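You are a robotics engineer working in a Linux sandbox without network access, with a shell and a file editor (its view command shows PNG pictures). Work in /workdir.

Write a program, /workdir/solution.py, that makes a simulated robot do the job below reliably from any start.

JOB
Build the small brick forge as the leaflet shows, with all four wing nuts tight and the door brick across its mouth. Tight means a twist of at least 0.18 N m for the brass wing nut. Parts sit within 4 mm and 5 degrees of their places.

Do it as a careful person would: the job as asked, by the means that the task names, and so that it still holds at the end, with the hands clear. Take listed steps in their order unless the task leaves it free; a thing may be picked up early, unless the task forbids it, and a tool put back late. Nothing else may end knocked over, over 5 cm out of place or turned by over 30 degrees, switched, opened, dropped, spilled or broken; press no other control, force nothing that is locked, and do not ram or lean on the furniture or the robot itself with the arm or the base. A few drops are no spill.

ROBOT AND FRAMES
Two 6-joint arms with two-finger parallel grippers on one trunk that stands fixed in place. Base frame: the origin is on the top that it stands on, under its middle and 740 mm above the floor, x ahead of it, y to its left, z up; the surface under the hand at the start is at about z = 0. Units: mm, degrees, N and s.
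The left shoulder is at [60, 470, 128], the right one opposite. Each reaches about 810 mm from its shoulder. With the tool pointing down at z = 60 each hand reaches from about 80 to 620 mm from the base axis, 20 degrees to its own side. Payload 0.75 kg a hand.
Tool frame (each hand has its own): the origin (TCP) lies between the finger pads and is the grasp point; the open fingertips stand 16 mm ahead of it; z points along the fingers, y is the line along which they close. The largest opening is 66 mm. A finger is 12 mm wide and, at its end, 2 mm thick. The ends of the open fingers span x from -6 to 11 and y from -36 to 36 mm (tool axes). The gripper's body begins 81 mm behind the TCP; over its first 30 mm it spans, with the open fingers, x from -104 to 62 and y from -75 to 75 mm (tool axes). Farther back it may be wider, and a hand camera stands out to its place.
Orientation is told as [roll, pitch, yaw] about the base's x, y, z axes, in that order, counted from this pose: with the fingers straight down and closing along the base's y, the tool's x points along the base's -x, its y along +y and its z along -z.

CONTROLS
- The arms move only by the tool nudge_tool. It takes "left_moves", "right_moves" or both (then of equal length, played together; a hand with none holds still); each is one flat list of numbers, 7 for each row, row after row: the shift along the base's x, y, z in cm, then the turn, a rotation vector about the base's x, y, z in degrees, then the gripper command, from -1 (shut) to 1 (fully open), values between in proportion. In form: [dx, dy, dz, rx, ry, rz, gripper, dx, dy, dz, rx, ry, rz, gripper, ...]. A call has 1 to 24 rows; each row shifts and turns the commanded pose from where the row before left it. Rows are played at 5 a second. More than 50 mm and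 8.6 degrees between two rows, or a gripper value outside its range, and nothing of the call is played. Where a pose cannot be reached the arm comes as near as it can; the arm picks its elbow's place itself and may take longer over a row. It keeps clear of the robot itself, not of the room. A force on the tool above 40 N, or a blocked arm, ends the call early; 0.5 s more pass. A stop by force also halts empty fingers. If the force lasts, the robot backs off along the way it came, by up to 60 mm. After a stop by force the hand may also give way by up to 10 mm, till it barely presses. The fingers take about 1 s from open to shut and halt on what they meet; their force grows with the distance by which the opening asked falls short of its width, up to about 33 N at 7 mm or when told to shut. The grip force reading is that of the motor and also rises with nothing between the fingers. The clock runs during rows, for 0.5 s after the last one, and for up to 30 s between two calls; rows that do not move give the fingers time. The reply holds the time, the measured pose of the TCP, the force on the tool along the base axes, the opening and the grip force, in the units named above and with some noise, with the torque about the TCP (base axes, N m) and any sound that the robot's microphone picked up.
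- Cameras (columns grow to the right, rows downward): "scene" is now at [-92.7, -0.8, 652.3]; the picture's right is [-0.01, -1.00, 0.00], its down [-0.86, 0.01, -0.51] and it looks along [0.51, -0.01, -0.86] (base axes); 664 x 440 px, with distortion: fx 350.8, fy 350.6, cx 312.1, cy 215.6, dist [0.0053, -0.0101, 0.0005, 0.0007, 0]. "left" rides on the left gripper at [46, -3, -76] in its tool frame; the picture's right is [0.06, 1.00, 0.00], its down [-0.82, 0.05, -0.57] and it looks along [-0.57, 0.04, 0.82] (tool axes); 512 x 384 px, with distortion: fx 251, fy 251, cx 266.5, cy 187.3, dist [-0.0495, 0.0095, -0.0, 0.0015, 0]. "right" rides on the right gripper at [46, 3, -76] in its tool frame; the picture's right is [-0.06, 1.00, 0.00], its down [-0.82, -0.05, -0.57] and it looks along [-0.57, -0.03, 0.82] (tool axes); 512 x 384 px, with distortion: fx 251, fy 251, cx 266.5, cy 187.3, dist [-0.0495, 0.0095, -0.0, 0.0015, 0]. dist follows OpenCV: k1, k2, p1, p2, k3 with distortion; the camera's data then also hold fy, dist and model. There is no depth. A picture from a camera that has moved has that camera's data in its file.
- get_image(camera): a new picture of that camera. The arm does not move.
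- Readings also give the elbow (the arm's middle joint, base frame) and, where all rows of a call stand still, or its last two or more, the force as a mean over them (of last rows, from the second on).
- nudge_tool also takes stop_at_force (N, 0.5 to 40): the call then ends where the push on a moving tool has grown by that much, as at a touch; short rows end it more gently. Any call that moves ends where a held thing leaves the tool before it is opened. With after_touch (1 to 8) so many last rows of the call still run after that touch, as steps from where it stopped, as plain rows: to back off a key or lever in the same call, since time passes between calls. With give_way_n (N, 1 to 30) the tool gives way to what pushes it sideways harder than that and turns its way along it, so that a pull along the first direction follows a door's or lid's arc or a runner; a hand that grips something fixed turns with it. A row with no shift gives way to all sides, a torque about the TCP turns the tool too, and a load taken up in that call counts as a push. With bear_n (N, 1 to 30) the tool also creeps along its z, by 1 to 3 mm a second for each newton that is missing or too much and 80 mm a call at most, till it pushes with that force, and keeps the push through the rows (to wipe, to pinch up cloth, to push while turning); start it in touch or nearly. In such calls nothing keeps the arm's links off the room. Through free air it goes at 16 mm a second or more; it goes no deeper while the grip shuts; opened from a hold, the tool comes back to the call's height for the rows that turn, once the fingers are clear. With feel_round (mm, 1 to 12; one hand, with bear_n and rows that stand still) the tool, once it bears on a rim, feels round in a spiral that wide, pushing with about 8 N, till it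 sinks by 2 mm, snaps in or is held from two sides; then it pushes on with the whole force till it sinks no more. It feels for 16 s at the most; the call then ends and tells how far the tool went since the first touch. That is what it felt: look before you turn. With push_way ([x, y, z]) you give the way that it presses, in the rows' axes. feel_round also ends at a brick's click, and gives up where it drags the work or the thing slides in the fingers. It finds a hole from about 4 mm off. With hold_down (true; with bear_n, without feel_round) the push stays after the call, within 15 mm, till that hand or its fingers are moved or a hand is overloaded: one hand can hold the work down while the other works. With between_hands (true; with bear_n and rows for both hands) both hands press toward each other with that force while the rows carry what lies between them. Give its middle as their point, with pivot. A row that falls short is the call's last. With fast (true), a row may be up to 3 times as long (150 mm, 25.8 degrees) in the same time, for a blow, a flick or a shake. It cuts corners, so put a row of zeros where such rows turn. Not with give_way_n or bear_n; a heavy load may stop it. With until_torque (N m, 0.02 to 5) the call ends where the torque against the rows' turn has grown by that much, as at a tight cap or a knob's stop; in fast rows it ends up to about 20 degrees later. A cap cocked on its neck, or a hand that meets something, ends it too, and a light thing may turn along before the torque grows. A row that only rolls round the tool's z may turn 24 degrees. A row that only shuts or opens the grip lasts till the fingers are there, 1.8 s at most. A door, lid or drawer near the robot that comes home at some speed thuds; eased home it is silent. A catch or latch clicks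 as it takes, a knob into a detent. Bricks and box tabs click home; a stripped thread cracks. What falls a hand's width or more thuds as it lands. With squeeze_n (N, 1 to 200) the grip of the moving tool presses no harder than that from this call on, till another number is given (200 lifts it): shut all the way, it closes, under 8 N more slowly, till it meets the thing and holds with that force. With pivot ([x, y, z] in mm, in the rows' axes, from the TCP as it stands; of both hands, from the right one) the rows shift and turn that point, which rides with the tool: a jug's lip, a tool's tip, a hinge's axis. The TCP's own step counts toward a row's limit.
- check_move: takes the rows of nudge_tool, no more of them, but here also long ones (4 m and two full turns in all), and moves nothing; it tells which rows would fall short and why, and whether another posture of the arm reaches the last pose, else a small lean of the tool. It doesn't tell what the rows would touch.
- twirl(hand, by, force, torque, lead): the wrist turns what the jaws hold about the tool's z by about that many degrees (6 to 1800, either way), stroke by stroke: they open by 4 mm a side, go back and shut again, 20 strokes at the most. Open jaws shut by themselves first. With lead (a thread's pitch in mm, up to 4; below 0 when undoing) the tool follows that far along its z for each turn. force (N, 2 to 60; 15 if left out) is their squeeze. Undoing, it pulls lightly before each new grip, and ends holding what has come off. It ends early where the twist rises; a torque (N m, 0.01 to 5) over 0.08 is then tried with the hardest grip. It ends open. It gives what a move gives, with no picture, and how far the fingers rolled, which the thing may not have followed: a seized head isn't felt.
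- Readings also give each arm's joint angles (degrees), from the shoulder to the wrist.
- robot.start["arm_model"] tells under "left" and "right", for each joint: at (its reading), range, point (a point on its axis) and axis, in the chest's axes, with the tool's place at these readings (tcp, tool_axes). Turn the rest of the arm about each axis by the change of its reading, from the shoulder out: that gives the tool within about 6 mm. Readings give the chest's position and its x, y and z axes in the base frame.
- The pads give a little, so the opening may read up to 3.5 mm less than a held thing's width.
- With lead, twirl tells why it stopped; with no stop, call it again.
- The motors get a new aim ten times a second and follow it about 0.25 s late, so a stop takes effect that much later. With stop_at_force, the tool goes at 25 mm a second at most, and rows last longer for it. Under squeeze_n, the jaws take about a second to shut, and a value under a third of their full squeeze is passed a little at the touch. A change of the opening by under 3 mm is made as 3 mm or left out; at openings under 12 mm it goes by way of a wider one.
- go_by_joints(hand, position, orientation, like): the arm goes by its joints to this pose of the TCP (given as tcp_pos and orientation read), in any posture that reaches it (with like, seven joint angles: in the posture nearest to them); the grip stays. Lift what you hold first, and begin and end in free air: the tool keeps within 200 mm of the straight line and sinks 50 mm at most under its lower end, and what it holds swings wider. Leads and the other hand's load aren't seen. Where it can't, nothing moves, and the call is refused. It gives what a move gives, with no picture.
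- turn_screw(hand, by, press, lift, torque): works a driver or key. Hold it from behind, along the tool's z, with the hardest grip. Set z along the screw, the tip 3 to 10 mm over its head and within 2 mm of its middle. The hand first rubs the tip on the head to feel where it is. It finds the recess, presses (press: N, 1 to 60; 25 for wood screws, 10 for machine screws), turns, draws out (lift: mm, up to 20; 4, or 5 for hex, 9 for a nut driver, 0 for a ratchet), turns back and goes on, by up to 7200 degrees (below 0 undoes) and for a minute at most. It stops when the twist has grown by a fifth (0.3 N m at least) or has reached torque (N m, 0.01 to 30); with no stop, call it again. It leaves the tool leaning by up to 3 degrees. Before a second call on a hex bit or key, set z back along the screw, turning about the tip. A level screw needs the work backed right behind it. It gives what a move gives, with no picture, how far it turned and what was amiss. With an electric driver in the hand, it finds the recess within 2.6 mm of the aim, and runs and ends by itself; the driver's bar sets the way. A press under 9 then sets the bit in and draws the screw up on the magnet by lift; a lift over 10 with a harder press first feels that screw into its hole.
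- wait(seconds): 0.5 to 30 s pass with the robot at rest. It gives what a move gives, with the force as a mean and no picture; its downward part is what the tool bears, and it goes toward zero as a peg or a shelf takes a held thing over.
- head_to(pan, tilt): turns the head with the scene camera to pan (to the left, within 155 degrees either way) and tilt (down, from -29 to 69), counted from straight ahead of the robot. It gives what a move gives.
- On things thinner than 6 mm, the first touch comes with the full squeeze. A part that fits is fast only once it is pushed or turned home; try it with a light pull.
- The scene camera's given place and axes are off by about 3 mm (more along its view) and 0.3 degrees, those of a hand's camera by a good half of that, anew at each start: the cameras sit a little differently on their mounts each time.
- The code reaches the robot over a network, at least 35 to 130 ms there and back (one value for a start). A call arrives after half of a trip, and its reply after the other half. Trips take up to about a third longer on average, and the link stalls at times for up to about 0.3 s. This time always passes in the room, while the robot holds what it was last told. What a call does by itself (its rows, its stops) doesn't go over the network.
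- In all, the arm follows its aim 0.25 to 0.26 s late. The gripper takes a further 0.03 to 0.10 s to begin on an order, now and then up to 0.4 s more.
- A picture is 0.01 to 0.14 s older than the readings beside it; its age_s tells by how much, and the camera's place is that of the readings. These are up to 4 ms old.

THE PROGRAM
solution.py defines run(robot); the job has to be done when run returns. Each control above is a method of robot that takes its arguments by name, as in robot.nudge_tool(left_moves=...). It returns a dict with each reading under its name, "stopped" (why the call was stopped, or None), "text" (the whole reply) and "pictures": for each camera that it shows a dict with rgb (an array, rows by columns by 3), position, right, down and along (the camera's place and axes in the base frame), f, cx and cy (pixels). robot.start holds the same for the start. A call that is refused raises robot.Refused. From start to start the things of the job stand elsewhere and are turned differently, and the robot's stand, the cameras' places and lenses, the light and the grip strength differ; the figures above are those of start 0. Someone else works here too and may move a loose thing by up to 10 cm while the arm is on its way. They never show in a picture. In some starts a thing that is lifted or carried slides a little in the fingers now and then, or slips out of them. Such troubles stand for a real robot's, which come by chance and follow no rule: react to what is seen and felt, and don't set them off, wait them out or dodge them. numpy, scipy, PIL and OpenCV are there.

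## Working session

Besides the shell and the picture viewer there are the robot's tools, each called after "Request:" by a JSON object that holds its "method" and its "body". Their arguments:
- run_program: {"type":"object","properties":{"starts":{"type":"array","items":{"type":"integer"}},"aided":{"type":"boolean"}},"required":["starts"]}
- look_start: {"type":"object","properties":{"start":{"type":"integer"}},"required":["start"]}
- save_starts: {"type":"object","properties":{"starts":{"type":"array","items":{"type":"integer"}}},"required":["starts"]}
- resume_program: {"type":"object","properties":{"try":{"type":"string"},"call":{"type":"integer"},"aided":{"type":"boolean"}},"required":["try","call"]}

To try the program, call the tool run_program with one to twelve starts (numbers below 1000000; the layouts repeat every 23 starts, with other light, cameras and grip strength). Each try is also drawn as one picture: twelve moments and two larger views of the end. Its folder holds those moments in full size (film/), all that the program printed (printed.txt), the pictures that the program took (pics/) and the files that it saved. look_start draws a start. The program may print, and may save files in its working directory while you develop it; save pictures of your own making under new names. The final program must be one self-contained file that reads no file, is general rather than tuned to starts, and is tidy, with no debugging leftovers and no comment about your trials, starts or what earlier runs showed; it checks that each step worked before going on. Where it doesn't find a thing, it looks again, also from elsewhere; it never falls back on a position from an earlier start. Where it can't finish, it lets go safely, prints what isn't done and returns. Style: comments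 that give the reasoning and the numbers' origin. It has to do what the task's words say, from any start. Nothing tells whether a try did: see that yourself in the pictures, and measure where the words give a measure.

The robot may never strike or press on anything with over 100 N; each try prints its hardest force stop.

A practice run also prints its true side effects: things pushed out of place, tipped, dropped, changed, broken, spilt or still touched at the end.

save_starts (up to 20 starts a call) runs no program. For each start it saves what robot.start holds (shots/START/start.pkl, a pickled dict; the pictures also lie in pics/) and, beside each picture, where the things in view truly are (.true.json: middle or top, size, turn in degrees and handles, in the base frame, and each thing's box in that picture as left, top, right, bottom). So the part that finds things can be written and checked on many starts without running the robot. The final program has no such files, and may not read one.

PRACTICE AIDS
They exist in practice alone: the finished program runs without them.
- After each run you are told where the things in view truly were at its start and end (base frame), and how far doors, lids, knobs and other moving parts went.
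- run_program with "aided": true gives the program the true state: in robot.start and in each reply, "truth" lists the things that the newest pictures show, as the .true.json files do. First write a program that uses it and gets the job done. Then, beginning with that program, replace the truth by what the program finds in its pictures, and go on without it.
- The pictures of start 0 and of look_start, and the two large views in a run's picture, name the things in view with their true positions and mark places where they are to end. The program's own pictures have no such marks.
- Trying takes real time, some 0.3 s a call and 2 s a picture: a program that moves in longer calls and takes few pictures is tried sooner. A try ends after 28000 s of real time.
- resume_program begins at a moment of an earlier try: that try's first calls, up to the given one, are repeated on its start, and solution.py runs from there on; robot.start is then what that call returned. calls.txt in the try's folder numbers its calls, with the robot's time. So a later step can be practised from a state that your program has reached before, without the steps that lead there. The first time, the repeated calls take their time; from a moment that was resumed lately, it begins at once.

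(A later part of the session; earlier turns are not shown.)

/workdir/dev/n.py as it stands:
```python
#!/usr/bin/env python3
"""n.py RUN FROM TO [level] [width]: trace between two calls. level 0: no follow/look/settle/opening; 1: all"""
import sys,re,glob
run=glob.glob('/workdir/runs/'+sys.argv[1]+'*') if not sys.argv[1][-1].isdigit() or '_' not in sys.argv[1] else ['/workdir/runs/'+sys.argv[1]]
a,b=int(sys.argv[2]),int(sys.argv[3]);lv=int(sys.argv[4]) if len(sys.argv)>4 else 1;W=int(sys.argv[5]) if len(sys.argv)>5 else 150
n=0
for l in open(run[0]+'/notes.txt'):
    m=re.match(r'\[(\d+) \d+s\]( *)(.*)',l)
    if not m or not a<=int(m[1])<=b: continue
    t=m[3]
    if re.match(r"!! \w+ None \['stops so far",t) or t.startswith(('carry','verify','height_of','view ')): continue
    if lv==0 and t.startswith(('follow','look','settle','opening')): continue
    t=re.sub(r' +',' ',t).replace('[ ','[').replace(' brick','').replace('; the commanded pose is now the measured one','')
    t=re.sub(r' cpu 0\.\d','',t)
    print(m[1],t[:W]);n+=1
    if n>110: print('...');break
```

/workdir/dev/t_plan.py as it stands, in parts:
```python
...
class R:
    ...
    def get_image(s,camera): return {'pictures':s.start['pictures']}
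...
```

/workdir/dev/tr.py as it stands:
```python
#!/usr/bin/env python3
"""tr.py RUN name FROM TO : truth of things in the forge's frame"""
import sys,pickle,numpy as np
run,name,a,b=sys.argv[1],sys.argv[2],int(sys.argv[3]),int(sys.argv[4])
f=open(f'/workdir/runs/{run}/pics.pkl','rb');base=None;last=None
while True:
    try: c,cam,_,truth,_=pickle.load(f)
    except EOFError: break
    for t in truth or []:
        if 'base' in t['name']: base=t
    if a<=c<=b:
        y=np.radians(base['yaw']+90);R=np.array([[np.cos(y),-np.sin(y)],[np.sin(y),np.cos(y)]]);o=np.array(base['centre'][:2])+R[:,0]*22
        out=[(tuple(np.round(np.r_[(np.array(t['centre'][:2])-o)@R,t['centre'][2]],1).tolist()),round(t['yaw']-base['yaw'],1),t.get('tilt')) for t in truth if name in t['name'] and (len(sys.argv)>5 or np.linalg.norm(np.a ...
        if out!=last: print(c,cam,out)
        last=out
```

```bash
cd /workdir; grep -nE "TROUBLE|CHECKPOINT step 16" runs/032_start115/notes.txt | cut -c1-150 | head -20; python3 dev/n.py 032_start115 951 1010 1 170; python3 dev/tr.py 032_start115 door 951 1020
```

```text
244:[211 367s]       TROUBLE the left arm was stopped: stopped in row 6 (left hand): the held thing left the tool; the commanded pose is now the measu
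1026:[951 1687s] CHECKPOINT step 16 call 951
1048:[970 1726s]       TROUBLE the door brick does not show in the fingers
1055:[974 1731s]       TROUBLE the door brick does not show in the fingers
1108:[1020 1813s]       TROUBLE the door brick sits 3.3 mm and 0.4 degrees off
1127:[1036 1847s]       TROUBLE the left arm was stopped: stopped in row 7 (left hand): the held thing left the tool; the commanded pose is now the me
1136:[1044 1866s]     TROUBLE the door brick is not where it was seen
1239:[1108 1988s]     TROUBLE no loose door brick is to be seen
1342:[1173 2111s]     TROUBLE no loose door brick is to be seen
1343:[1173 2111s]   TROUBLE gave up on the door brick: no loose door brick is to be seen
951 CHECKPOINT step 16 call 951
951 step 16
952 look scene base:0.97 roof b:0.93 strap:0.89 burner:0.99 burner:0.82 wall b:0.95 strap:0.85 door b:0.95 wall b:1.00 roof b:0.95 wall b:0.81 wall b:0.92
952 route [2.2554933271249697,Stop(left <[365. 19.7 75.3] y8 t160> o39 d0),Goal(<[125.1 -39.3 37.9] y92 t0> True),Stop(left <[122.1 -40.2 113.4] y-163 t160> o26 d0)] cpu 1.9
952 pick door@[362. 19.4 -0.2]/-97 Stop(left <[365. 19.7 75.3] y8 t160> o39 d0)
954 follow 5 42 lag [-2.8 -0.5 -3.8] at [367.8 20.2 129.1] q3 24 F [-9.3, 11.2, -2.7] w 39.0
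955 look left corr [-0.5 -0.4 0.5] 0.1 base:0.63 wing n:0.83 strap:0.63 burner:0.93 burner:0.77 roof b:0.94 short :0.67 short :0.78 wall b:0.67 wall b:1.00 door b:0.92
956 follow 3 14 lag [-0.3 -0.3 -0.6] at [365.6 20.1 97.9] q3 38 F [14.8, -16.6, 1.2] w 39.0
957 look left corr [0. -0.3 0.2] 0.0 base:0.48 wing n:0.70 strap:0.67 roof b:1.00 burner:0.42 short :0.60 short :0.70 wall b:0.67 burner:0.65 door b:0.86
958 follow 1 14 lag [0.7 1.3 -0.7] at [364.3 18.6 106. ] q3 35 F [-12.6, 14.1, -3.0] w 39.0
958 settle [0.7 1.3 -0.7 -0. 0.1 0.2] -> [0.67 1.31 -0.72 -0.03 0.08 0.23] 0 calls
959 follow 3 10 contact lag [-1.2 -2.1 3.2] at [366.2 22. 74.1] q3 43 F [13.9, -17.1, 1.1] w 39.0
963 settle [-1.2 -2.1 1.1 0.2 -0.1 0.3] -> [0.04 0.69 -1.42 0.25 0.37 -0.02] 4 calls
964 opening (0,) 19.1 21.7
965 follow 3 14 lag [0.4 -1.7 12.3] at [364.4 21. 94. ] q3 36 F [-8.5, 10.8, -5.1] w 19.1
966 look left corr [0.1 0.1 -0.2] 0.0 base:0.52 wing n:0.88 strap:0.48 roof b:0.94 short :0.69 short :0.57 burner:0.62 wall b:0.75 door b*:0.84(0.3,0.6)
966 place Goal(<[125.1 -39.3 37.9] y92 t0> True) Stop(left <[122.1 -40.2 113.4] y-163 t160> o26 d0)
969 follow 11 30 lag [0.7 -0.8 4.8] at [103.1 -39.7 139.9] q3 55 F [-0.5, -19.2, -1.5] w 19.1
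970 look left corr [-0.5 0.2 0.2] 0.1 base:0.48 door b*:0.08 burner:0.83 strap:0.70 burner:0.95 roof b:0.74 wing n:0.67 wall b:0.75
970 TROUBLE the door does not show in the fingers
970 recover
972 route [2.0,Stop(left <[102.6 -39.5 140.3] y-163 t160> o0 d0),Goal(<[125.1 -39.3 37.9] y92 t0> True),Stop(left <[121.8 -39.7 114.7] y-163 t160> o26 d0)] cpu 1.9
972 place Goal(<[125.1 -39.3 37.9] y92 t0> True) Stop(left <[121.8 -39.7 114.7] y-163 t160> o26 d0)
973 follow 1 30 lag [0.6 0.3 3.7] at [103.2 -40.8 141. ] q3 55 F [-1.0, -12.0, -1.6] w 19.1
974 look left corr [0. -0. 0.] 0.0 door b*:0.08 base:0.47 burner:0.83 strap:0.70 burner:0.95 roof b:0.53 wing n:0.64
974 TROUBLE the door does not show in the fingers
974 recover
976 route [3.641482736504428,Stop(left <[103.2 -40.9 141.2] y-163 t160> o0 d0),Goal(<[101.7 130.4 0. ] y2 t0> False),Stop(left <[101.2 133.6 76.8] y107 t160> o26 d0)] cpu 5.5
976 place Goal(<[101.7 130.4 0. ] y2 t0> False) Stop(left <[101.2 133.6 76.8] y107 t160> o26 d0)
978 follow 9 30 lag [0.9 1.3 -0.4] at [100.2 132.4 103.2] q3 129 F [-0.4, -0.9, 0.8] w 19.1
979 follow 3 9 lag [4.6 1.9 -3.2] at [96.6 131.7 82. ] q3 132 F [-0.9, 0.1, 9.8] w 19.1
980 follow 1 9.0 contact lag [-0.5 2.4 -5.9] at [97. 130.2 81.7] q3 132 F [-1.6, 5.2, 14.9] w 19.1
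981 opening (25.8,) 25.4 0.0
982 follow 4 14 lag [-1.5 -1.7 -1.4] at [98.5 131.8 128.2] q3 127 F [-0.1, -0.3, -6.6] w 25.4
983 look scene base:0.96 roof b:0.95 strap:0.89 burner:1.00 burner:0.86 strap:0.91 roof b:0.94 wall b:0.95 wall b:0.95 wall b:0.81 wall b:0.92 door b:0.05
983 refind . door@[101.7 130.4 0. ]/2
983 survey
984 follow 1 42 lag [-1.5 0.8 1.2] at [231.5 539.2 268.8] q3 113 F [1.4, 0.0, -5.0] w 25.4
986 look scene base:0.99 roof b:0.95 strap:0.90 burner:0.99 burner:0.86 strap:1.00 roof b:0.97 wall b:1.00 wall b:0.92 wall b:0.86 wall b:0.64
988 look scene base:0.96 roof b:0.97 strap:0.84 burner:1.00 burner:0.90 strap:1.00 roof b:0.97 wall b:1.00 wall b:0.95 wall b:0.82 wall b:1.00
990 look scene base:0.96 roof b:0.94 strap:0.87 burner:1.00 burner:0.86 strap:0.92 roof b:1.00 wall b:0.91 wall b:0.95 wall b:0.81 wall b:0.85
990 found [('door@[94. 147.4 -0. ]/-171', 0.93)]
990 route [1.3,Stop(right <[94.5 144.3 75.5] y-81 t160> o39 d0),Goal(<[124.8 -38.8 37.9] y92 t0> True),Stop(right <[121.7 -38.8 113.4] y-178 t160> o26 d0)] cpu 1.9
990 pick door@[94. 147.4 -0. ]/-171 Stop(right <[94.5 144.3 75.5] y-81 t160> o39 d0)
992 follow 6 42 lag [-0.4 3.5 2. ] at [94.9 140.8 123.4] q3 43 F [-1.1, -15.8, -1.9] w 38.6
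993 look right corr [-0.2 -0.2 0.4] 0.0 door b:0.98
994 follow 3 14 lag [-0.7 -0.7 1. ] at [95.4 145.2 96.4] q3 47 F [0.2, 1.9, 3.6] w 38.6
995 look right corr [0. -0. 0.1] 0.0 door b:0.89
996 follow 1 14 lag [1.7 -0.1 1.4] at [92.9 145. 104.1] q3 45 F [0.1, 0.6, -5.9] w 38.6
997 settle [1.7 -0.1 1.4 0.4 0.1 -0.3] -> [-0.06 -0.13 0.74 0.39 0.48 0.07] 1 calls
998 follow 3 10 contact lag [-0.6 -0.2 -3.6] at [95.2 145.1 81. ] q3 50 F [-0.4, 2.7, 4.0] w 38.6
999 settle [-0.6 -0.2 -5.6 -0.2 0. 0.3] -> [0.07 -0.73 -1.49 -0.57 -0.03 -0.16] 1 calls
1000 opening (0,) 19.1 22.1
1001 follow 3 14 lag [0.5 1.1 6.9] at [94. 144.5 99.2] q3 46 F [0.7, 1.5, -9.3] w 19.1
1002 look right corr [-0. -0. 0.] 0.0 door b*:0.89(0.8,0.6)
1002 place Goal(<[124.8 -38.8 37.9] y92 t0> True) Stop(right <[121.7 -38.8 113.4] y-178 t160> o26 d0)
1004 follow 10 30 lag [0.1 -0.2 0.3] at [105. -39.4 143.7] q3 86 F [-0.9, 0.9, 0.8] w 19.1
1005 look right corr [-0. 0. -1.] 0.0 door b*:0.88 burner:0.73 base:0.81 strap:0.74 burner:1.00 roof b:0.62
1005 thread_in right . 8.087023659039616
1006 follow 3 10 lag [-1.7 -0.2 -0.2] at [124.8 -38.6 126.3] q3 89 F [-1.1, 1.0, 0.9] w 19.1
1007 look right corr [0.1 0.1 -0.2] 0.0 door b*:0.80 burner:0.57 base:0.91 roof b:0.56 strap:0.65 wall b:0.58 burner:1.00
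1009 settle [-1.5 0.1 0. 0.3 -0.3 0.3] -> [-0.88 -0.1 0.48 0.26 0.42 0.36] 2 calls
1010 follow 1 6 contact lag [-0.7 -0.4 0.7] at [124. -38.3 114.4] q3 89 F [1.2, -7.7, -3.2] w 19.1
952 scene []
970 left [((-122.0, 2.2, 97.0), 184.0, 14)]
974 left [((-122.1, 0.2, 98.0), 184.0, 14)]
983 scene []
1005 right [((-114.0, 1.8, 104.0), -1.0, 0)]
1007 right [((-95.0, 1.8, 87.0), -1.0, 1)]
1012 right [((-95.0, 2.8, 75.0), -1.0, 0)]
1018 right [((-100.0, 2.1, 75.0), -1.0, 0)]
```

```bash
cd /workdir; python3 dev/n.py 032_start115 1010 1046 1 170; python3 dev/rel.py runs/032*; python3 dev/tr.py 032_start115 door 1018 1050
```

```text
1010 follow 1 6 contact lag [-0.7 -0.4 0.7] at [124. -38.3 114.4] q3 89 F [1.2, -7.7, -3.2] w 19.1
1011 follow 1 9 contact lag [-0.9 -1.5 2.2] at [124. -37.4 113.8] q3 90 F [-0.6, 12.4, -4.0] w 19.1
1012 look right corr [0.2 0. -0.1] 0.0 door b*:0.76 base:0.92 burner:0.87 strap:0.63 burner:0.75
1014 settle [-1.1 -1.5 2.2 0.1 -0.1 0.1] -> [-0.03 -0.57 -0.39 0.13 -0.37 -0.01] 2 calls
1015 follow 1 9.0 contact lag [0.7 -0.1 -3. ] at [122.4 -38.4 116. ] q3 90 F [0.4, -3.4, -2.1] w 19.1
1016 opening (25.8,) 26.1 0.1
1017 follow 4 14 lag [0.3 -1.4 -6. ] at [123.1 -36.8 167. ] q3 83 F [0.1, -0.7, -5.7] w 26.1
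1017 check_place right door@[124.8 -38.8 37.9]/92 <[-95. 0. 38.] y90 t0>
1018 look right corr [-0.2 -0. 0.5] 0.0 roof b:0.61 burner:0.73 base:1.00 wall b:0.83 strap:0.64 wall b:0.94 burner:0.81 wall b:0.87 wall b:0.92 door b:0.87(3.9,0.2)
1019 follow 2 42 lag [-0.1 2.2 -2.5] at [53.6 -130. 165. ] q3 121 F [0.5, 1.1, 4.3] w 65.9
1020 look right corr [-0.3 -0.3 0.1] 0.1 base:0.90 strap:0.63 burner:0.61 roof b:0.77 burner:0.98 wall b:0.62 wing n:0.82 wing n:0.82 wall b:0.56 wall b:0.75 door b:0.95(3.3,0
1020 TROUBLE the door sits 3.3 mm and 0.4 degrees off
1020 recover
1023 look scene base:0.97 roof b:0.96 strap:0.89 burner:1.00 door b:0.99 burner:0.85 strap:0.97 roof b:0.97 wall b:0.93 wall b:1.00 wall b:0.85 wall b:0.77
1023 route [1.6,Stop(left <[118.1 -37.1 113.3] y167 t160> o39 d0),Goal(<[124.8 -38.8 37.9] y92 t0> True),Stop(left <[121.7 -38. 113.4] y167 t160> o26 d0)] cpu 2.5
1023 pick door@[121.5 -37.8 37.9]/93 Stop(left <[118.1 -37.1 113.3] y167 t160> o39 d0)
1024 follow 2 42 lag [1.9 -2.2 -1. ] at [228.1 -537.8 271. ] q3 113 F [4.5, 0.0, 4.9] w 65.9
1026 follow 8 42 lag [-2. 0.4 3.1] at [120. -37.5 160.2] q3 67 F [-0.2, -3.8, 4.2] w 38.2
1027 look left corr [0.1 0.1 0.3] 0.1 roof b:0.58 base:1.00 burner:0.79 strap:0.67 burner:0.89 wall b:0.64 wall b:0.83 wall b:0.76 wall b:0.81 wing n:0.77 door b:0.91(0.5,0.0)
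1028 follow 3 14 lag [2.3 0.5 -1.6] at [115.5 -38. 136.8] q3 71 F [0.1, -1.4, 3.6] w 38.2
1029 look left corr [0. 0.3 -0.3] 0.1 base:0.99 burner:0.82 strap:0.69 roof b:0.47 burner:0.87 wall b:0.58 wall b:0.81 wall b:0.75 door b:0.84
1030 follow 1 14 lag [-0.8 -2.2 0.8] at [118.8 -35.2 142.4] q3 71 F [0.4, -0.8, -5.3] w 38.2
1031 settle [-0.8 -2.2 0.8 -0.2 -0.1 -0.2] -> [0.75 0.78 0.75 0.61 -0.61 0.06] 1 calls
1032 follow 3 10 contact lag [2.5 0.5 -2.5] at [115.5 -37.9 117.7] q3 74 F [0.1, -1.6, 2.5] w 38.2
1034 settle [2.5 0.5 -4.5 0.1 -0.1 0. ] -> [-1.4 0.02 0.77 0.18 -0.37 0.1 ] 2 calls
1035 opening (0,) 19.1 21.6
1036 !! nudge_tool stopped in row 7 (left hand): the held thing left the tool ['stopped in row 7 (left hand): the held thing left the tool']
1036 TROUBLE the left arm was stopped: stopped in row 7 (left hand): the held thing left the tool
1036 recover
1038 opening (30,) 30.0 0.0
1040 look scene base:0.94
1040 inspect door@[120.7 -38.9 0. ]/92
1042 follow 8 42 lag [2.1 2.1 -0.3] at [227.9 537.9 270.3] q3 113 F [3.2, 2.5, 4.9] w 30.0
1043 follow 2 42 lag [-2. -1. 1.8] at [67.1 -107.8 165.5] q3 108 F [-0.5, 1.7, 4.6] w 65.9
1044 look right corr [0.3 0.3 -0.3] 0.1 base:0.79 roof b:0.83 strap:0.64 burner:0.75 wing n:0.70 burner:0.96 wall b:0.60 wall b:0.12 wall b:0.40 wall b:0.64
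1044 TROUBLE the door is not where it was seen
1044 recover
032_start115 sh d11 0,-1,7>-2,-1,0 | sh d0 -1,-1,0>-1,-2,0 | bu d0 0,4,1>0,2,0 | do d0 0,3,0>-5,2,0
032_start117 sh d11 0,-0,11>-1,-0,0 | sh d0 0,-2,3>1,-2,0 | bu d0 -1,-1,0>0,0,0 | do d0 2,0,0>1,-0,0
032_start122 sh d11 0,1,9>-1,1,0 | sh d0 -1,-0,0>-1,-0,0 | bu d0 0,1,0>-0,-0,0 | do d0 1,-1,0>1,-1,0
032_start124 sh d11 ?>? | sh d0 -1,0,3>-1,0,0 | bu d0 0,0,0>0,1,0 | do d0 -2,1,0>-1,0,0
032_start125 sh d11 -1,-1,10>-1,-1,0 | sh d0 1,-1,0>0,0,0 | bu d0 1,0,0>-1,-1,0 | do d0 0,0,0>0,-1,0
032_start127 sh d11 -2,1,7>-2,0,0 | sh d0 0,1,2>-1,0,0 | bu d0 -2,-1,0>-2,-1,0 | do d0 1,-1,2>-0,0,0
032_start129 sh d11 0,1,9>-2,1,0 | sh d0 1,1,0>0,0,0 | bu d0 -1,-0,0>-1,-0,0 | do d0 -0,2,1>-1,1,0
032_start131 sh d11 0,2,17>-4,-1,0
032_start132 sh d11 0,0,12>0,-1,0 | sh d0 -2,0,2>-1,0,0 | bu d0 0,-2,0>1,0,0 | do d0 1,-1,0>1,-1,0
032_start133 sh d11 -1,-1,13>-2,-1,0 | sh d0 -1,0,3>0,1,0 | bu d0 0,-1,0>0,-1,0 | do d0 -0,2,2>-0,0,0
032_start135 sh d11 -1,-1,13>-2,-1,0 | sh d0 1,0,6>0,0,0 | bu d0 1,0,0>1,0,0 | do d0 0,-1,0>0,-1,0
032_start136 sh d11 -0,1,13>-2,-0,0 | sh d0 -3,-1,1>-1,-0,0 | bu d0 0,1,2>-1,-1,0 | do d0 1,-0,0>-0,1,0
1018 right [((-100.0, 2.1, 75.0), -1.0, 0)]
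1040 scene [((-95.0, 2.8, 79.0), 0.0, 12)]
```

```bash
cd /workdir; sed -n 365,374p runs/032_start124/calls.txt | cut -c1-200; cat > solution.py <<'E'
import numpy as np
def run(robot):
    def tell(r):
        print(r['right_tcp_pos'], r['right_orientation'], r['right_contact_force'], r['right_wrist_torque'], r['right_width'])
        print([(t['name'], t['centre'], t['yaw'], t.get('tilt')) for t in r.get('truth', []) if 'roof' in t['name'] or 'base' in t['name']])
    tell(robot.start)
    tell(robot.get_image(camera='right'))
    tell(robot.get_image(camera='scene'))
    r = robot.nudge_tool(right_moves=[0,0,0.8,0,0,0,-1]*2+[0,0,0,0,0,0,-1]); tell(r)
    tell(robot.get_image(camera='right'))
    r = robot.nudge_tool(right_moves=[0,0,0.8,0,0,0,-1]*1+[0,0,0,0,0,0,-1]); tell(r)
    tell(robot.get_image(camera='right'))
    r = robot.nudge_tool(right_moves=[0,0,0,0,0,0,0.8]*4); tell(r)
    tell(robot.get_image(camera='right'))
E
```

```text
365 628.5 s nudge_tool
366 628.5 s get_image
367 629.7 s nudge_tool
368 630.7 s nudge_tool
369 632.2 s nudge_tool
370 635.6 s nudge_tool
371 637.6 s nudge_tool
372 638.6 s wait
373 639.7 s wait
374 641.6 s nudge_tool
```

Request:
{"method": "resume_program", "body": {"try": "032_start124", "call": 370, "aided": true}}

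```text
start 124: the program crashed; ended at 636 s after 1 calls; force stops 0; side effects: bf roof is still touched; picture: runs/033_start124/film.png
truly, at the start (base frame, mm): forge base middle [314.0, -90.0, 74.0], turned -90.0 degrees; wall brick middle [608.0, 188.0, 16.0], turned 97.0 degrees; wall brick middle [132.0, 60.0, 16.0], turned -91.0 degrees; wall brick middle [365.0, 210.0, 16.0], turned -81.0 degrees; wall brick middle [144.0, 163.0, 16.0], turned -104.0 degrees; short brick middle [501.0, -123.0, 16.0], turned -166.0 degrees; roof brick middle [95.0, -237.0, 16.0], turned -16.0 degrees; clamp strap middle [326.0, -453.0, 15.0], turned -13.0 degrees; short brick middle [295.0, 79.0, 16.0], turned -147.0 degrees; roof brick middle [239.0, -284.0, 16.0], turned -88.0 degrees; clamp strap middle [313.0, -508.0, 15.0], turned -13.0 degrees; burner brick middle [397.0, -305.0, 28.0], turned -90.0 degrees; gas burner middle [142.0, 362.0, 74.0], turned -157.0 degrees; door brick middle [442.0, 78.0, 37.0], turned -115.0 degrees; brass wing nut middle [515.0, -272.0, 5.0], turned -11.0 degrees; brass wing nut middle [380.0, -609.0, 5.0], turned 134.0 degrees
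truly, at the end (base frame, mm): forge base middle [314.0, -90.0, 74.0], turned -90.0 degrees; wall brick middle [335.0, -149.0, 86.0], turned 90.0 degrees; wall brick middle [335.0, -32.0, 54.0], turned 90.0 degrees; wall brick middle [335.0, -149.0, 54.0], turned -90.0 degrees; wall brick middle [334.0, -31.0, 86.0], turned 90.0 degrees; short brick middle [393.0, -90.0, 86.0], turned -90.0 degrees; roof brick middle [95.0, -237.0, 16.0], turned -16.0 degrees; clamp strap middle [326.0, -453.0, 15.0], turned -13.0 degrees; short brick middle [393.0, -90.0, 54.0], turned 88.0 degrees; roof brick middle [386.0, -89.0, 144.0], turned 90.0 degrees; clamp strap middle [313.0, -508.0, 15.0], turned -13.0 degrees; burner brick middle [397.0, -305.0, 28.0], turned -90.0 degrees; gas burner middle [142.0, 362.0, 74.0], turned -157.0 degrees; door brick middle [442.0, 78.0, 37.0], turned -115.0 degrees; brass wing nut middle [515.0, -272.0, 5.0], turned -11.0 degrees; brass wing nut middle [380.0, -609.0, 5.0], turned 134.0 degrees
[385.6, -63.5, 149.3] [4.4, 0.7, -87.7] [-1.0, -1.3, 24.1] [-0.35, 0.45, -0.01] 49.5
[('forge base', [314.0, -90.0, 74.0], -90.0, 0), ('roof brick', [95.0, -237.0, 16.0], -16.0, 0), ('roof brick', [386.0, -89.0, 144.0], 90.0, 1)]
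Traceback (most recent call last):
  File "solution.py", line 7, in run
    tell(robot.get_image(camera='right'))
    ~~~~^^^^^^^^^^^^^^^^^^^^^^^^^^^^^^^^^
  File "solution.py", line 4, in tell
    print(r['right_tcp_pos'], r['right_orientation'], r['right_contact_force'], r['right_wrist_torque'], r['right_width'])
          ~^^^^^^^^^^^^^^^^^
KeyError: 'right_tcp_pos'
```

```bash
cd /workdir; cat > solution.py <<'E'
import numpy as np
def run(robot):
    def tell(r):
        if 'right_tcp_pos' in r: print(r['right_tcp_pos'], r['right_orientation'], r['right_contact_force'], r['right_wrist_torque'], r['right_width'])
        else: print([(t['name'], t['centre'], t['yaw'], t.get('tilt')) for t in r.get('truth', []) if 'roof' in t['name'] and t['centre'][2]>50])
    tell(robot.start)
    tell(robot.get_image(camera='right'))
    r = robot.nudge_tool(right_moves=[0,0,0.7,0,0,0,-1]*2+[0,0,0,0,0,0,-1]); tell(r)
    tell(robot.get_image(camera='right'))
    r = robot.nudge_tool(right_moves=[0,0,0.5,0,0,0,-1]*1+[0,0,0,0,0,0,-1]); tell(r)
    tell(robot.get_image(camera='right'))
    r = robot.nudge_tool(right_moves=[0,0,0,0,0,0,0.8]*4); tell(r)
    tell(robot.get_image(camera='right'))
E
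```

```text
(no output)
```

Request:
{"method": "resume_program", "body": {"try": "032_start124", "call": 370, "aided": true}}

```text
start 124: the program ran to its end; ended at 639 s after 7 calls; force stops 0; side effects: none; picture: runs/034_start124/film.png
truly, at the start (base frame, mm): forge base middle [314.0, -90.0, 74.0], turned -90.0 degrees; wall brick middle [608.0, 188.0, 16.0], turned 97.0 degrees; wall brick middle [132.0, 60.0, 16.0], turned -91.0 degrees; wall brick middle [365.0, 210.0, 16.0], turned -81.0 degrees; wall brick middle [144.0, 163.0, 16.0], turned -104.0 degrees; short brick middle [501.0, -123.0, 16.0], turned -166.0 degrees; roof brick middle [95.0, -237.0, 16.0], turned -16.0 degrees; clamp strap middle [326.0, -453.0, 15.0], turned -13.0 degrees; short brick middle [295.0, 79.0, 16.0], turned -147.0 degrees; roof brick middle [239.0, -284.0, 16.0], turned -88.0 degrees; clamp strap middle [313.0, -508.0, 15.0], turned -13.0 degrees; burner brick middle [397.0, -305.0, 28.0], turned -90.0 degrees; gas burner middle [142.0, 362.0, 74.0], turned -157.0 degrees; door brick middle [442.0, 78.0, 37.0], turned -115.0 degrees; brass wing nut middle [515.0, -272.0, 5.0], turned -11.0 degrees; brass wing nut middle [380.0, -609.0, 5.0], turned 134.0 degrees
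truly, at the end (base frame, mm): forge base middle [314.0, -90.0, 74.0], turned -90.0 degrees; wall brick middle [335.0, -149.0, 86.0], turned 90.0 degrees; wall brick middle [335.0, -32.0, 54.0], turned 90.0 degrees; wall brick middle [335.0, -149.0, 54.0], turned -90.0 degrees; wall brick middle [334.0, -31.0, 86.0], turned 90.0 degrees; short brick middle [393.0, -90.0, 86.0], turned -90.0 degrees; roof brick middle [95.0, -237.0, 16.0], turned -16.0 degrees; clamp strap middle [326.0, -453.0, 15.0], turned -13.0 degrees; short brick middle [393.0, -90.0, 54.0], turned 88.0 degrees; roof brick middle [386.0, -89.0, 118.0], turned 90.0 degrees; clamp strap middle [313.0, -508.0, 15.0], turned -13.0 degrees; burner brick middle [397.0, -305.0, 28.0], turned -90.0 degrees; gas burner middle [142.0, 362.0, 74.0], turned -157.0 degrees; door brick middle [442.0, 78.0, 37.0], turned -115.0 degrees; brass wing nut middle [515.0, -272.0, 5.0], turned -11.0 degrees; brass wing nut middle [380.0, -609.0, 5.0], turned 134.0 degrees
[385.6, -63.5, 149.3] [4.4, 0.7, -87.7] [-1.0, -1.3, 24.1] [-0.35, 0.45, -0.01] 49.5
[('roof brick', [386.0, -89.0, 144.0], 90.0, 1)]
[385.8, -63.4, 149.3] [4.0, 0.1, -87.8] [-6.8, -9.0, 5.0] [0.42, -0.14, 0.02] 49.5
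[('roof brick', [386.0, -89.0, 144.0], 90.0, 1)]
[385.8, -63.4, 149.4] [3.8, -0.1, -87.8] [-5.1, -6.8, -0.2] [0.46, -0.21, -0.04] 49.5
[('roof brick', [386.0, -89.0, 144.0], 90.0, 1)]
[385.1, -64.5, 146.0] [3.2, -0.8, -87.8] [-7.7, -9.9, -2.9] [0.21, -0.16, 0.02] 59.7
[('roof brick', [386.0, -89.0, 118.0], 90.0, 0)]
```

```bash
cd /workdir; cat dev/ns.py; python3 dev/ns.py runs/032_start11[57] runs/032_start12[2479] | cut -c1-220; python3 dev/n.py 032_start129 560 625 0 230
```

```text
#!/usr/bin/env python3
"""nut sequences"""
import sys,re
for run in sys.argv[1:]:
    out=''
    for l in open(run+'/notes.txt'):
        s=l.split(']',1)[-1].strip()
        if s.startswith('screw_down'): out+='\n  ';mode=None;lean=None
        elif s.startswith('height '): out+=f' h{float(s.split()[1]):.1f}'
        elif s.startswith('run_down'): out+=' R';mode='R'
        elif s.startswith('tighten'): out+=' T';mode='T';first=True
        elif s.startswith('roll'):
            m=re.match(r'roll (\S+) -> (\S+) (STOP)?.*lean (\S+) q3 \S+ tw (\S+)',s);a=float(m[2])-float(m[1])
            if lean is None: lean=m[4];out+=f'(L{float(lean):.0f})'
            if mode=='R': out+='.' if not m[3] else f'!{a:.0f}'
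            elif first: out+=f'{a:.0f}{"!" if m[3] else ""}';first=False
            else: out+=f',{m[5][1:] if m[5][0]=="0" else m[5]}'
        elif 'FORGE MOVED' in s: out+=' MOVED'
    print(run[5:],out)
032_start115 
   h7.7 R(L0)....... h2.8 R... h1.0 T200 h1.1 T161!,.25,.3,.32,.42,.42 h1.0
   h6.7 R(L0)....... h2.8 R... h1.4 R. h1.3 R!218 h0.6 T38!,.25,.31,.33,.38,.4,.44 h0.6
   h7.3 R(L0)....... h3.0 R.... h1.2 T200 h1.1 T53!,.24,.31,.3,.36,.41,.44 h1.0
   h7.1 R(L0)....... h3.1 R.... h1.5 R!191 h1.6 T33!,.21,.37,.46 h1.4
032_start117 
   h7.1 R(L1)....... h3.0 R.... h0.9 T186!,.23,.32,.36,.42,.46 h0.5
   h6.6 R(L0)....... h2.7 R... h1.4 R. h1.3 R!193 h0.9 T33!,.28,.44 h1.1
   h7.7 R(L20)..... h5.5 R.. h4.7 R. h4.5 R...... h2.1 R.. h1.1 T155! MOVED h1.1 T32! h1.2 R!54 h1.5 T34!,.08 h2.6 R!29 h1.9 T18!,.27,.26,-0.03 h1.2 T19!,.32,.41,.41,.37 h1.3 R!23 h0.7 T15!,.33,.47
   h0.2 T(L21)18!,.33,.37,.42,.63 h0.1
   h7.2 R(L1). h6.6 R. h6.1 R....... h2.5 R... h1.2 R!144 h0.8 T25!,.25,.36,.38,.46 h0.7
032_start122 
   h7.0 R(L1). h6.7 R....... h2.8 R... h0.8 T200 h0.9 T107!,.25,.33,.36,.39,.43,.42,.47 h1.0
   h7.4 R(L3). h7.5 R....... h3.8 R....!140 h1.5 T30!,.28,.37,.39,.45 h1.6
   h7.3 R(L0)....... h3.6 R..... h0.9 T120!,.23,.32,.36,.36,.44 h0.9
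   h7.3 R(L0)....... h3.5 R....!198 h1.6 T30!,.26,.35,.36,.36,.49 h1.4
032_start124 
   h7.6 R(L3). h7.4 R....... h3.4 R.... h1.4 R!89 h1.0 T27!,.24,.26,.31,.36,.36,.39,.42,.46 h1.2
   h7.1 R(L0)....... h3.3 R.... h1.2 T182!,.2,.31,.31,.34,.4,.44 h0.5
   h7.0 R(L0)....... h3.4 R.... h1.3 R. h1.4 R!53 h1.6 T29!,.14,.22,.5 h1.6
   h7.2 R(L0)....... h3.2 R.... h1.3 R!190 h1.4 T32!,.13,.3,.4,.5 h1.1
032_start127 
   h7.1 R(L1). h6.7 R....... h2.8 R... h1.3 R!186 h0.8 T31!,.16,.22,.29,.39,.43 h0.9
   h7.0 R(L0)....... h3.2 R. h2.9 R...!197 h1.2 T29!,.24,.32,.39,.42,.43,.47 h1.1
   h7.4 R(L0)....... h3.5 R.... h1.6 R!185 h1.4 T28!,.22,.29,.37,.4,.43 h0.9
   h7.6 R(L0)....... h3.5 R....!198 h1.3 T29!,.22,.35,.42,.44 h0.7 MOVED MOVED MOVED
032_start129  MOVED MOVED
   h7.0 R(L1). h6.8 R....... h3.0 R.... h0.8 T120!,.25,.26,.32,.3,.37,.36,.44 h0.9
   h6.8 R(L7)....... h3.5 R..... h1.2 R!125 h1.7 T30!,.19,.21,.27,.36,.39,.43 h1.7
   h7.6 R(L0)....... h4.2 R.....!128 h0.8 T34!,.15,.26,.39,.41,.45 h1.0
   h7.4 R(L1)....... h3.4 R.... h1.8 R!192 h1.9 T29!,.13,.23,.36,.42,.48 h0.9
561 height 0.89 wing nut@[411.7 79.4 140. ]/-37 [([340.0, 20.0, 74.0], -87.0)]
562 CHECKPOINT step 11 call 562
562 step 11
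563 inspect wing nut@[159.4 -335.7 0. ]/0
566 found [('wing nut@[154.3 -331. 8.3]/53', 0.89)]
567 route [5.168865113831127,Stop(right <[169.6 -342.7 16. ] y143 t136> o53 d0),Goal(<[117.2 -258.3 3.2] y-116 t20> False),Stop(right <[124.7 -262. 22.2] y-26 t132> o42 d0)] cpu 8.0
567 pick wing nut@[154.3 -331. 8.3]/53 Stop(right <[169.6 -342.7 16. ] y143 t136> o53 d0)
573 !! nudge_tool None ["right hand out of reach, approached as far as the arm can: row 2 (row 2: the arm would meet the robot's body; short by 7.0 mm and 2.0 degrees)"]
573 TROUBLE the right arm was stopped: out of reach
573 recover
576 route [7.727163237517225,Stop(right <[170.5 -341.6 16. ] y144 t136> o53 d0),Goal(<[533.7 -242.3 3.2] y64 t20> False),Stop(right <[526.3 -238.6 22.2] y154 t132> o42 d0)] cpu 8.7
576 pick wing nut@[155. -330.1 8.3]/53 Stop(right <[170.5 -341.6 16. ] y144 t136> o53 d0)
582 !! nudge_tool None ["right hand out of reach, approached as far as the arm can: row 2 (row 2: the arm would meet the robot's body; short by 7.0 mm and 2.0 degrees)"]
582 TROUBLE the right arm was stopped: out of reach
582 recover
585 route [7.968070095290518,Stop(right <[171.9 -342.2 14.6] y-36 t126> o53 d0),Goal(<[150.1 -277.3 3.2] y-120 t20> False),Stop(right <[156.1 -280.8 23.8] y150 t142> o42 d0)] cpu 13.2
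585 pick wing nut@[155.1 -329.9 8.3]/54 Stop(right <[171.9 -342.2 14.6] y-36 t126> o53 d0)
586 !! nudge_tool None ["right hand out of reach, approached as far as the arm can: row 1 (row 1: the arm would meet the robot's body; short by 3.0 mm and 6.0 degrees)"]
586 TROUBLE the right arm was stopped: out of reach
586 recover
589 route [9.185331463479137,Stop(right <[170.6 -341.3 16. ] y144 t136> o53 d0),Goal(<[99.2 -179.9 3.2] y-123 t20> False),Stop(right <[106.2 -184.4 22.2] y-33 t132> o42 d0)] cpu 9.9
589 pick wing nut@[155.1 -329.9 8.3]/54 Stop(right <[170.6 -341.3 16. ] y144 t136> o53 d0)
596 !! nudge_tool None ["right hand out of reach, approached as far as the arm can: row 2 (row 2: the arm would meet the robot's body; short by 6.0 mm and 2.0 degrees)"]
596 TROUBLE the right arm was stopped: out of reach
596 recover
599 route [9.867685594747924,Stop(right <[169.8 -341.1 16.6] y-36 t142> o53 d0),Goal(<[145.2 -303.3 9.3] y-117 t112> False),Stop(right <[129. -294.9 17.6] y153 t142> o42 d0)] cpu 12.4
599 pick wing nut@[155. -330.4 8.3]/54 Stop(right <[169.8 -341.1 16.6] y-36 t142> o53 d0)
605 !! nudge_tool None ["right hand out of reach, approached as far as the arm can: row 2 (row 2: the arm would meet the robot's body; short by 9.0 mm and 0.0 degrees)"]
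605 TROUBLE the right arm was stopped: out of reach
605 recover
608 route [10.213066902222376,Stop(right <[171.1 -342.5 14.6] y-37 t126> o53 d0),Goal(<[152.8 -324.4 3.2] y-18 t20> False),Stop(right <[155. -317.8 23.8] y-108 t142> o42 d0)] cpu 9.1
608 pick wing nut@[154.4 -330. 8.3]/53 Stop(right <[171.1 -342.5 14.6] y-37 t126> o53 d0)
613 !! nudge_tool None ["right hand out of reach, approached as far as the arm can: row 2 (row 2: the arm would meet the robot's body; short by 10.0 mm and 0.0 degrees)"]
613 TROUBLE the right arm was stopped: out of reach
613 recover
616 route [10.65646190178387,Stop(right <[157. -331.9 16. ] y143 t136> o53 d0),Goal(<[202.9 -269.3 9.3] y34 t112> False),Stop(right <[204.6 -271.8 17. ] y124 t136> o42 d0)] cpu 14.1
616 pick wing nut@[154.7 -330.1 8.3]/53 Stop(right <[157. -331.9 16. ] y143 t136> o53 d0)
```

```bash
cd /workdir; grep -h "robot's body\|would meet" runs/0[23]*/notes.txt | sed -E 's/^\[[0-9]+ [0-9]+s\] *//' | cut -c1-170 | sort | uniq -c | sort -rn | head -20; grep -c "out of reach" runs/032*/notes.txt; grep -h "!! .*out of reach\|!! .*force" runs/032*/notes.txt | grep -v "robot's body" | cut -c1-260; cat dev/base.py | head -30
```

```text
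     19 !! nudge_tool None ["right hand out of reach, approached as far as the arm can: row 1 (row 1: the arm would meet the robot's body; short by 4.0 mm and 7.0 degrees)"]
      7 !! nudge_tool None ["right hand out of reach, approached as far as the arm can: row 4 (row 4: the arm would meet the robot's body; short by 8.0 mm and 0.0 degrees)"]
      5 !! nudge_tool None ["right hand out of reach, approached as far as the arm can: row 4 (row 4: the arm would meet the robot's body; short by 7.0 mm and 0.0 degrees)"]
      3 !! nudge_tool None ["right hand out of reach, approached as far as the arm can: row 4 (row 4: the arm would meet the robot's body; short by 6.0 mm and 0.0 degrees)"]
      3 !! nudge_tool None ["right hand out of reach, approached as far as the arm can: row 3 (row 3: the arm would meet the robot's body; short by 5.0 mm and 0.0 degrees)"]
      2 !! nudge_tool None ["right hand out of reach, approached as far as the arm can: row 4 (row 4: the arm would meet the robot's body; short by 0.0 mm and 5.0 degrees)"]
      2 !! nudge_tool None ["right hand out of reach, approached as far as the arm can: row 2 (row 2: the arm would meet the robot's body; short by 8.0 mm and 0.0 degrees)"]
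      2 !! nudge_tool None ["right hand out of reach, approached as far as the arm can: row 2 (row 2: the arm would meet the robot's body; short by 7.0 mm and 2.0 degrees)"]
      2 !! nudge_tool None ["right hand out of reach, approached as far as the arm can: row 2 (row 2: the arm would meet the robot's body; short by 6.0 mm and 0.0 degrees)"]
      2 !! nudge_tool None ["right hand out of reach, approached as far as the arm can: row 2 (row 2: the arm would meet the robot's body; short by 3.0 mm and 0.0 degrees)"]
      1 !! nudge_tool None ["right hand out of reach, approached as far as the arm can: row 8 (row 8: the arm would meet the robot's body; short by 12.0 mm and 0.0 degrees)"]
      1 !! nudge_tool None ["right hand out of reach, approached as far as the arm can: row 6 (row 6: the arm would meet the robot's body; short by 3.0 mm and 3.0 degrees)"]
      1 !! nudge_tool None ["right hand out of reach, approached as far as the arm can: row 4 (row 4: the arm would meet the robot's body; short by 9.0 mm and 0.0 degrees)"]
      1 !! nudge_tool None ["right hand out of reach, approached as far as the arm can: row 3 (row 3: the arm would meet the robot's body; short by 6.0 mm and 0.0 degrees)"]
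      1 !! nudge_tool None ["right hand out of reach, approached as far as the arm can: row 3 (row 3: the arm would meet the robot's body; short by 4.0 mm and 7.0 degrees)"]
      1 !! nudge_tool None ["right hand out of reach, approached as far as the arm can: row 3 (row 3: the arm would meet the robot's body; short by 12.0 mm and 0.0 degrees)"]
      1 !! nudge_tool None ["right hand out of reach, approached as far as the arm can: row 2 (row 2: the arm would meet the robot's body; short by 9.0 mm and 0.0 degrees)"]
      1 !! nudge_tool None ["right hand out of reach, approached as far as the arm can: row 2 (row 2: the arm would meet the robot's body; short by 7.0 mm and 0.0 degrees)"]
      1 !! nudge_tool None ["right hand out of reach, approached as far as the arm can: row 2 (row 2: the arm would meet the robot's body; short by 6.0 mm and 2.0 degrees)"]
      1 !! nudge_tool None ["right hand out of reach, approached as far as the arm can: row 2 (row 2: the arm would meet the robot's body; short by 4.0 mm and 0.0 degrees)"]
runs/032_start115/notes.txt:0
runs/032_start117/notes.txt:0
runs/032_start122/notes.txt:0
runs/032_start124/notes.txt:2
runs/032_start125/notes.txt:0
runs/032_start127/notes.txt:0
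runs/032_start129/notes.txt:14
runs/032_start131/notes.txt:0
runs/032_start132/notes.txt:0
runs/032_start133/notes.txt:0
runs/032_start135/notes.txt:0
runs/032_start136/notes.txt:0
[1039 1903s]         !! nudge_tool stopped in row 4 (left hand): the force on the tool passed its limit at 40 N (the readings are from after the stop); the commanded pose is now the measured one ['stops so far: 1, the hardest at 40 N', 'stopped in row 4 (left 
[1043 1909s]         !! nudge_tool stopped in row 3 (left hand): the force on the tool passed its limit at 40 N (the readings are from after the stop); the commanded pose is now the measured one ['stops so far: 2, the hardest at 40 N', 'stopped in row 3 (left 
[1047 1916s]         !! nudge_tool stopped in row 4 (left hand): the force on the tool passed its limit at 40 N (the readings are from after the stop); the commanded pose is now the measured one ['stops so far: 3, the hardest at 40 N', 'stopped in row 4 (left 
[176 308s]         !! nudge_tool None ['left hand out of reach, approached as far as the arm can: row 13 (row 13: the arm is stretched; short by 10.0 mm and 1.0 degrees)']
[949 1703s]         !! nudge_tool stopped in row 6 (left hand): the force on the tool passed its limit at 40 N (the readings are from after the stop); the commanded pose is now the measured one ['stops so far: 1, the hardest at 40 N', 'stopped in row 6 (left h
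[952 1712s]         !! nudge_tool stopped in row 4 (left hand): the force on the tool passed its limit at 40 N (the readings are from after the stop); the commanded pose is now the measured one ['stops so far: 2, the hardest at 40 N', 'stopped in row 4 (left h
[955 1720s]         !! nudge_tool stopped in row 5 (left hand): the force on the tool passed its limit at 40 N (the readings are from after the stop); the commanded pose is now the measured one ['stops so far: 3, the hardest at 40 N', 'stopped in row 5 (left h
import glob,sys
for f in sorted(glob.glob('/workdir/src/*.py')):
    exec(compile(open(f).read(),f,'exec'),globals())
import pickle,json
from tools import montage,start,truth
np.set_printoptions(precision=2,suppress=True,linewidth=170)
```

```bash
cd /workdir; python3 dev/n.py 032_start127 1030 1056 1 150 | grep -v "look\|settle"; python3 dev/n.py 032_start136 944 960 1 150 | grep -v "look\|settle"
```

```text
1034 follow 1 6 contact lag [0.6 1.9 -5.1] at [246.6 -140.3 119.4] q3 36 F [0.3, -2.3, 6.6] w 19.1
1035 TROUBLE the door does not show in the fingers
1035 recover
1037 follow 4 14 lag [2.4 1.3 13.5] at [244.4 -141.6 147.7] q3 18 F [0.1, -7.4, -3.3] w 19.1
1038 route [3.1059210776034485,Stop(left <[244.4 -141.6 147.7] y154 t147> o0 d0),Goal(<[103.3 -186.3 0. ] y65 t0> False),Stop(left <[99.7 -182.2 75.3] y124
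1038 place Goal(<[103.3 -186.3 0. ] y65 t0> False) Stop(left <[99.7 -182.2 75.3] y124 t146> o26 d0)
1039 !! nudge_tool stopped in row 4 (left hand): the force on the tool passed its limit at 40 N (the readings are from after the stop) ['stops so far: 1, t
1039 TROUBLE the left arm was stopped: stopped in row 4 (left hand): the force on the tool passed its limit at 40 N (the readings are from after the stop)
1039 recover
1041 follow 3 14 lag [3.1 -3.2 8.3] at [190.8 -155.5 108. ] q3 27 F [-1.7, 17.5, -6.7] w 19.1
1042 route [4.700609018459327,Stop(left <[190.8 -155.5 108. ] y140 t150> o0 d0),Goal(<[252. -140.8 38. ] y95 t0> True),Stop(left <[246.8 -139.1 113.2] y154
1042 place Goal(<[252. -140.8 38. ] y95 t0> True) Stop(left <[246.8 -139.1 113.2] y154 t146> o26 d0)
1043 !! nudge_tool stopped in row 3 (left hand): the force on the tool passed its limit at 40 N (the readings are from after the stop) ['stops so far: 2, t
1043 TROUBLE the left arm was stopped: stopped in row 3 (left hand): the force on the tool passed its limit at 40 N (the readings are from after the stop)
1043 recover
1045 follow 3 14 lag [1.5 1. 8.6] at [189.7 -154.3 112. ] q3 17 F [0.2, 9.4, -3.8] w 19.1
1046 route [6.700609018459327,Stop(left <[189.7 -154.3 112. ] y140 t151> o0 d0),Goal(<[252. -140.8 38. ] y95 t0> True),Stop(left <[246.8 -139.1 113.2] y154
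1046 place Goal(<[252. -140.8 38. ] y95 t0> True) Stop(left <[246.8 -139.1 113.2] y154 t146> o26 d0)
1047 !! nudge_tool stopped in row 4 (left hand): the force on the tool passed its limit at 40 N (the readings are from after the stop) ['stops so far: 3, t
1047 TROUBLE the left arm was stopped: stopped in row 4 (left hand): the force on the tool passed its limit at 40 N (the readings are from after the stop)
1047 recover
1049 follow 1 14 lag [0.9 -1.4 11.6] at [189. -152.8 79. ] q3 23 F [0.9, -3.3, 0.9] w 19.5
1050 route [2.9293366023115883,Stop(left <[189. -152.8 79. ] y140 t151> o0 d0),Goal(<[137. -110.1 0. ] y86 t0> False),Stop(left <[132. -107.6 75.3] y146 t1
1050 place Goal(<[137. -110.1 0. ] y86 t0> False) Stop(left <[132. -107.6 75.3] y146 t146> o26 d0)
1051 follow 1 30 lag [0.9 -0.1 4.3] at [131.1 -107.6 96.9] q3 67 F [-1.9, -17.5, -4.1] w 19.5
1052 follow 2 9 lag [-1.3 -0.9 -3. ] at [133.4 -106.8 80.3] q3 70 F [0.9, 0.7, 0.3] w 19.5
1053 follow 1 9.0 contact lag [-0.2 1.1 -3.4] at [133.5 -107.3 77.7] q3 70 F [-0.4, 7.8, 0.5] w 19.5
1054 opening (25.8,) 25.4 0.1
1055 follow 4 14 lag [-0.2 1.7 -5.3] at [132.9 -109.3 127.7] q3 65 F [-0.6, -1.7, -5.0] w 25.4
1056 route [0.8,Stop(right <[133.9 -109.9 75.5] y-4 t160> o39 d0),Goal(<[252. -141. 38.] y95 t0> True),Stop(right <[248.9 -141.2 113.4] y5 t160> o26 d0)] c
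1056 pick door@[137. -110.1 0. ]/86 Stop(right <[133.9 -109.9 75.5] y-4 t160> o39 d0)
946 opening (0,) 19.2 33.1
947 follow 3 14 lag [2.9 -1.8 5.9] at [648.9 184.8 101.4] q3 51 F [1.8, -0.4, -8.7] w 19.2
948 place Goal(<[249.6 101.5 0. ] y108 t0> False) Stop(left <[251.9 106.1 74.4] y-117 t145> o26 d0)
949 !! nudge_tool stopped in row 6 (left hand): the force on the tool passed its limit at 40 N (the readings are from after the stop) ['stops so far: 1, t
949 TROUBLE the left arm was stopped: stopped in row 6 (left hand): the force on the tool passed its limit at 40 N (the readings are from after the stop)
949 recover
951 route [3.801829274002917,Stop(left <[653.9 182.6 161.2] y-45 t144> o0 d0),Goal(<[164.3 100.5 0. ] y101 t0> False),Stop(left <[167.5 105.7 76.6] y-123 
951 place Goal(<[164.3 100.5 0. ] y101 t0> False) Stop(left <[167.5 105.7 76.6] y-123 t144> o26 d0)
952 !! nudge_tool stopped in row 4 (left hand): the force on the tool passed its limit at 40 N (the readings are from after the stop) ['stops so far: 2, t
952 TROUBLE the left arm was stopped: stopped in row 4 (left hand): the force on the tool passed its limit at 40 N (the readings are from after the stop)
952 recover
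954 route [3.832955037641466,Stop(left <[653. 183.8 132.7] y-45 t144> o0 d0),Goal(<[213.6 95.8 0. ] y114 t0> False),Stop(left <[215.6 101.6 76.6] y-111 t1
954 place Goal(<[213.6 95.8 0. ] y114 t0> False) Stop(left <[215.6 101.6 76.6] y-111 t144> o26 d0)
955 !! nudge_tool stopped in row 5 (left hand): the force on the tool passed its limit at 40 N (the readings are from after the stop) ['stops so far: 3, t
955 TROUBLE the left arm was stopped: stopped in row 5 (left hand): the force on the tool passed its limit at 40 N (the readings are from after the stop)
955 recover
957 route [3.847572583874867,Stop(left <[657.7 221.5 143.4] y-51 t148> o0 d0),Goal(<[151.9 118.8 0. ] y-146 t0> False),Stop(left <[145.9 119.8 76.6] y-11 
957 place Goal(<[151.9 118.8 0. ] y-146 t0> False) Stop(left <[145.9 119.8 76.6] y-11 t144> o26 d0)
960 follow 11 30 lag [-0.6 3. 4.5] at [146.5 116.9 98.1] q3 119 F [0.3, 0.1, 0.8] w 19.0
```

```bash
cd /workdir; for r in runs/032_start*; do echo -n "$r: "; awk '/CHECKPOINT step 16/{f=1} f' $r/notes.txt | grep -oE "door b\*?:[0-9.]+|check_place|thread_in|TROUBLE| pick " | sed 's/door b//; s/check_place/|C/; s/thread_in/|T/; s/TROUBLE/!!/; s/ pick /|P/' | tr '\n' ' ' | cut -c1-330; echo; done; python3 dev/n.py 032_start127 1020 1036 1 200 | grep -v settle; python3 dev/tr.py 032_start127 door 1020 1040
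```

```text
runs/032_start115: :0.95 |P :0.92 :0.86 *:0.84 *:0.08 !! *:0.08 !! :0.05 |P :0.98 :0.89 *:0.89 *:0.88 |T *:0.80 *:0.76 |C :0.87 :0.95 !! :0.99 |P :0.91 :0.84 !! !! !! !! !! 

runs/032_start117: |P :0.96 :0.92 *:0.98 :0.99 |P :0.94 :0.93 *:0.95 *:0.90 |T *:0.87 *:0.89 |C :0.90 

runs/032_start122: :0.95 |P :0.93 :0.89 *:0.91 *:0.96 |T *:0.93 *:0.91 |C :0.96 

runs/032_start124: :0.97 |P :0.98 :0.97 *:0.93 *:0.90 |T *:0.83 *:0.72 |C :0.76 

runs/032_start125: :1.00 |P :0.93 :0.89 *:0.91 *:0.83 |T *:0.83 *:0.91 |C :0.84 

runs/032_start127: :0.96 |P :0.89 :0.73 *:0.67 *:0.20 !! *:0.21 |T *:0.25 *:0.22 *:0.21 *:0.16 !! !! !! !! |P :0.90 :0.83 *:0.91 *:0.87 |T *:0.89 *:0.87 |C :0.95 

runs/032_start129: |P :1.00 :0.97 *:0.96 :0.95 |P :0.98 :0.95 *:0.88 *:0.19 !! *:0.30 |T *:0.17 !! :0.39 |P :0.95 :0.93 *:0.89 *:0.80 |T *:0.84 *:0.96 |C :0.87 

runs/032_start131: 
runs/032_start132: :0.99 |P :1.00 :0.89 *:0.88 *:0.88 |T *:0.93 *:0.95 |C :0.98 

runs/032_start133: |P :0.91 :0.84 *:0.94 *:0.91 |T *:0.90 *:0.73 |C :0.82 

runs/032_start135: :0.99 |P :0.98 :0.98 *:0.95 *:0.92 |T *:0.86 *:0.61 |C :0.79 

runs/032_start136: :0.96 |P :1.00 :0.89 *:0.82 !! !! !! |P :0.14 !! :1.00 |P :0.91 :0.89 *:0.85 *:0.87 |T *:0.87 *:0.89 |C :0.98 

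1023 follow 1 6 contact lag [-3. 0.1 -5.8] at [249.1 -139.8 120. ] q3 38 F [-2.1, 16.5, 2.0] w 19.1
1024 look left corr [-0. 0. -0.1] 0.0 door b*:0.22 base:0.75 roof b:0.95 strap:0.35 wall b:0.89
1025 follow 1 6 contact lag [0.1 -0.5 4.9] at [249. -139.3 120. ] q3 38 F [0.3, -0.4, -6.5] w 19.1
1026 follow 1 10 lag [-1.6 -0.4 4.8] at [248.5 -138.7 120.4] q3 38 F [0.6, -3.8, -7.4] w 19.1
1027 look left corr [0.1 0. -0. ] 0.0 door b*:0.21 base:0.65 roof b:1.00 strap:0.40 wall b:1.00
1034 follow 1 6 contact lag [0.6 1.9 -5.1] at [246.6 -140.3 119.4] q3 36 F [0.3, -2.3, 6.6] w 19.1
1035 look left corr [0. 0. 0.1] 0.0 door b*:0.16 base:0.63 strap:0.57 roof b:0.95 wall b:0.94 wall b:0.71
1035 TROUBLE the door does not show in the fingers
1035 recover
1024 left [((-96.4, -1.5, 82.0), -1.0, 7)]
1027 left [((-97.2, 0.6, 82.0), -1.0, 8)]
1035 left [((-98.4, -1.3, 81.0), -1.0, 7)]
```

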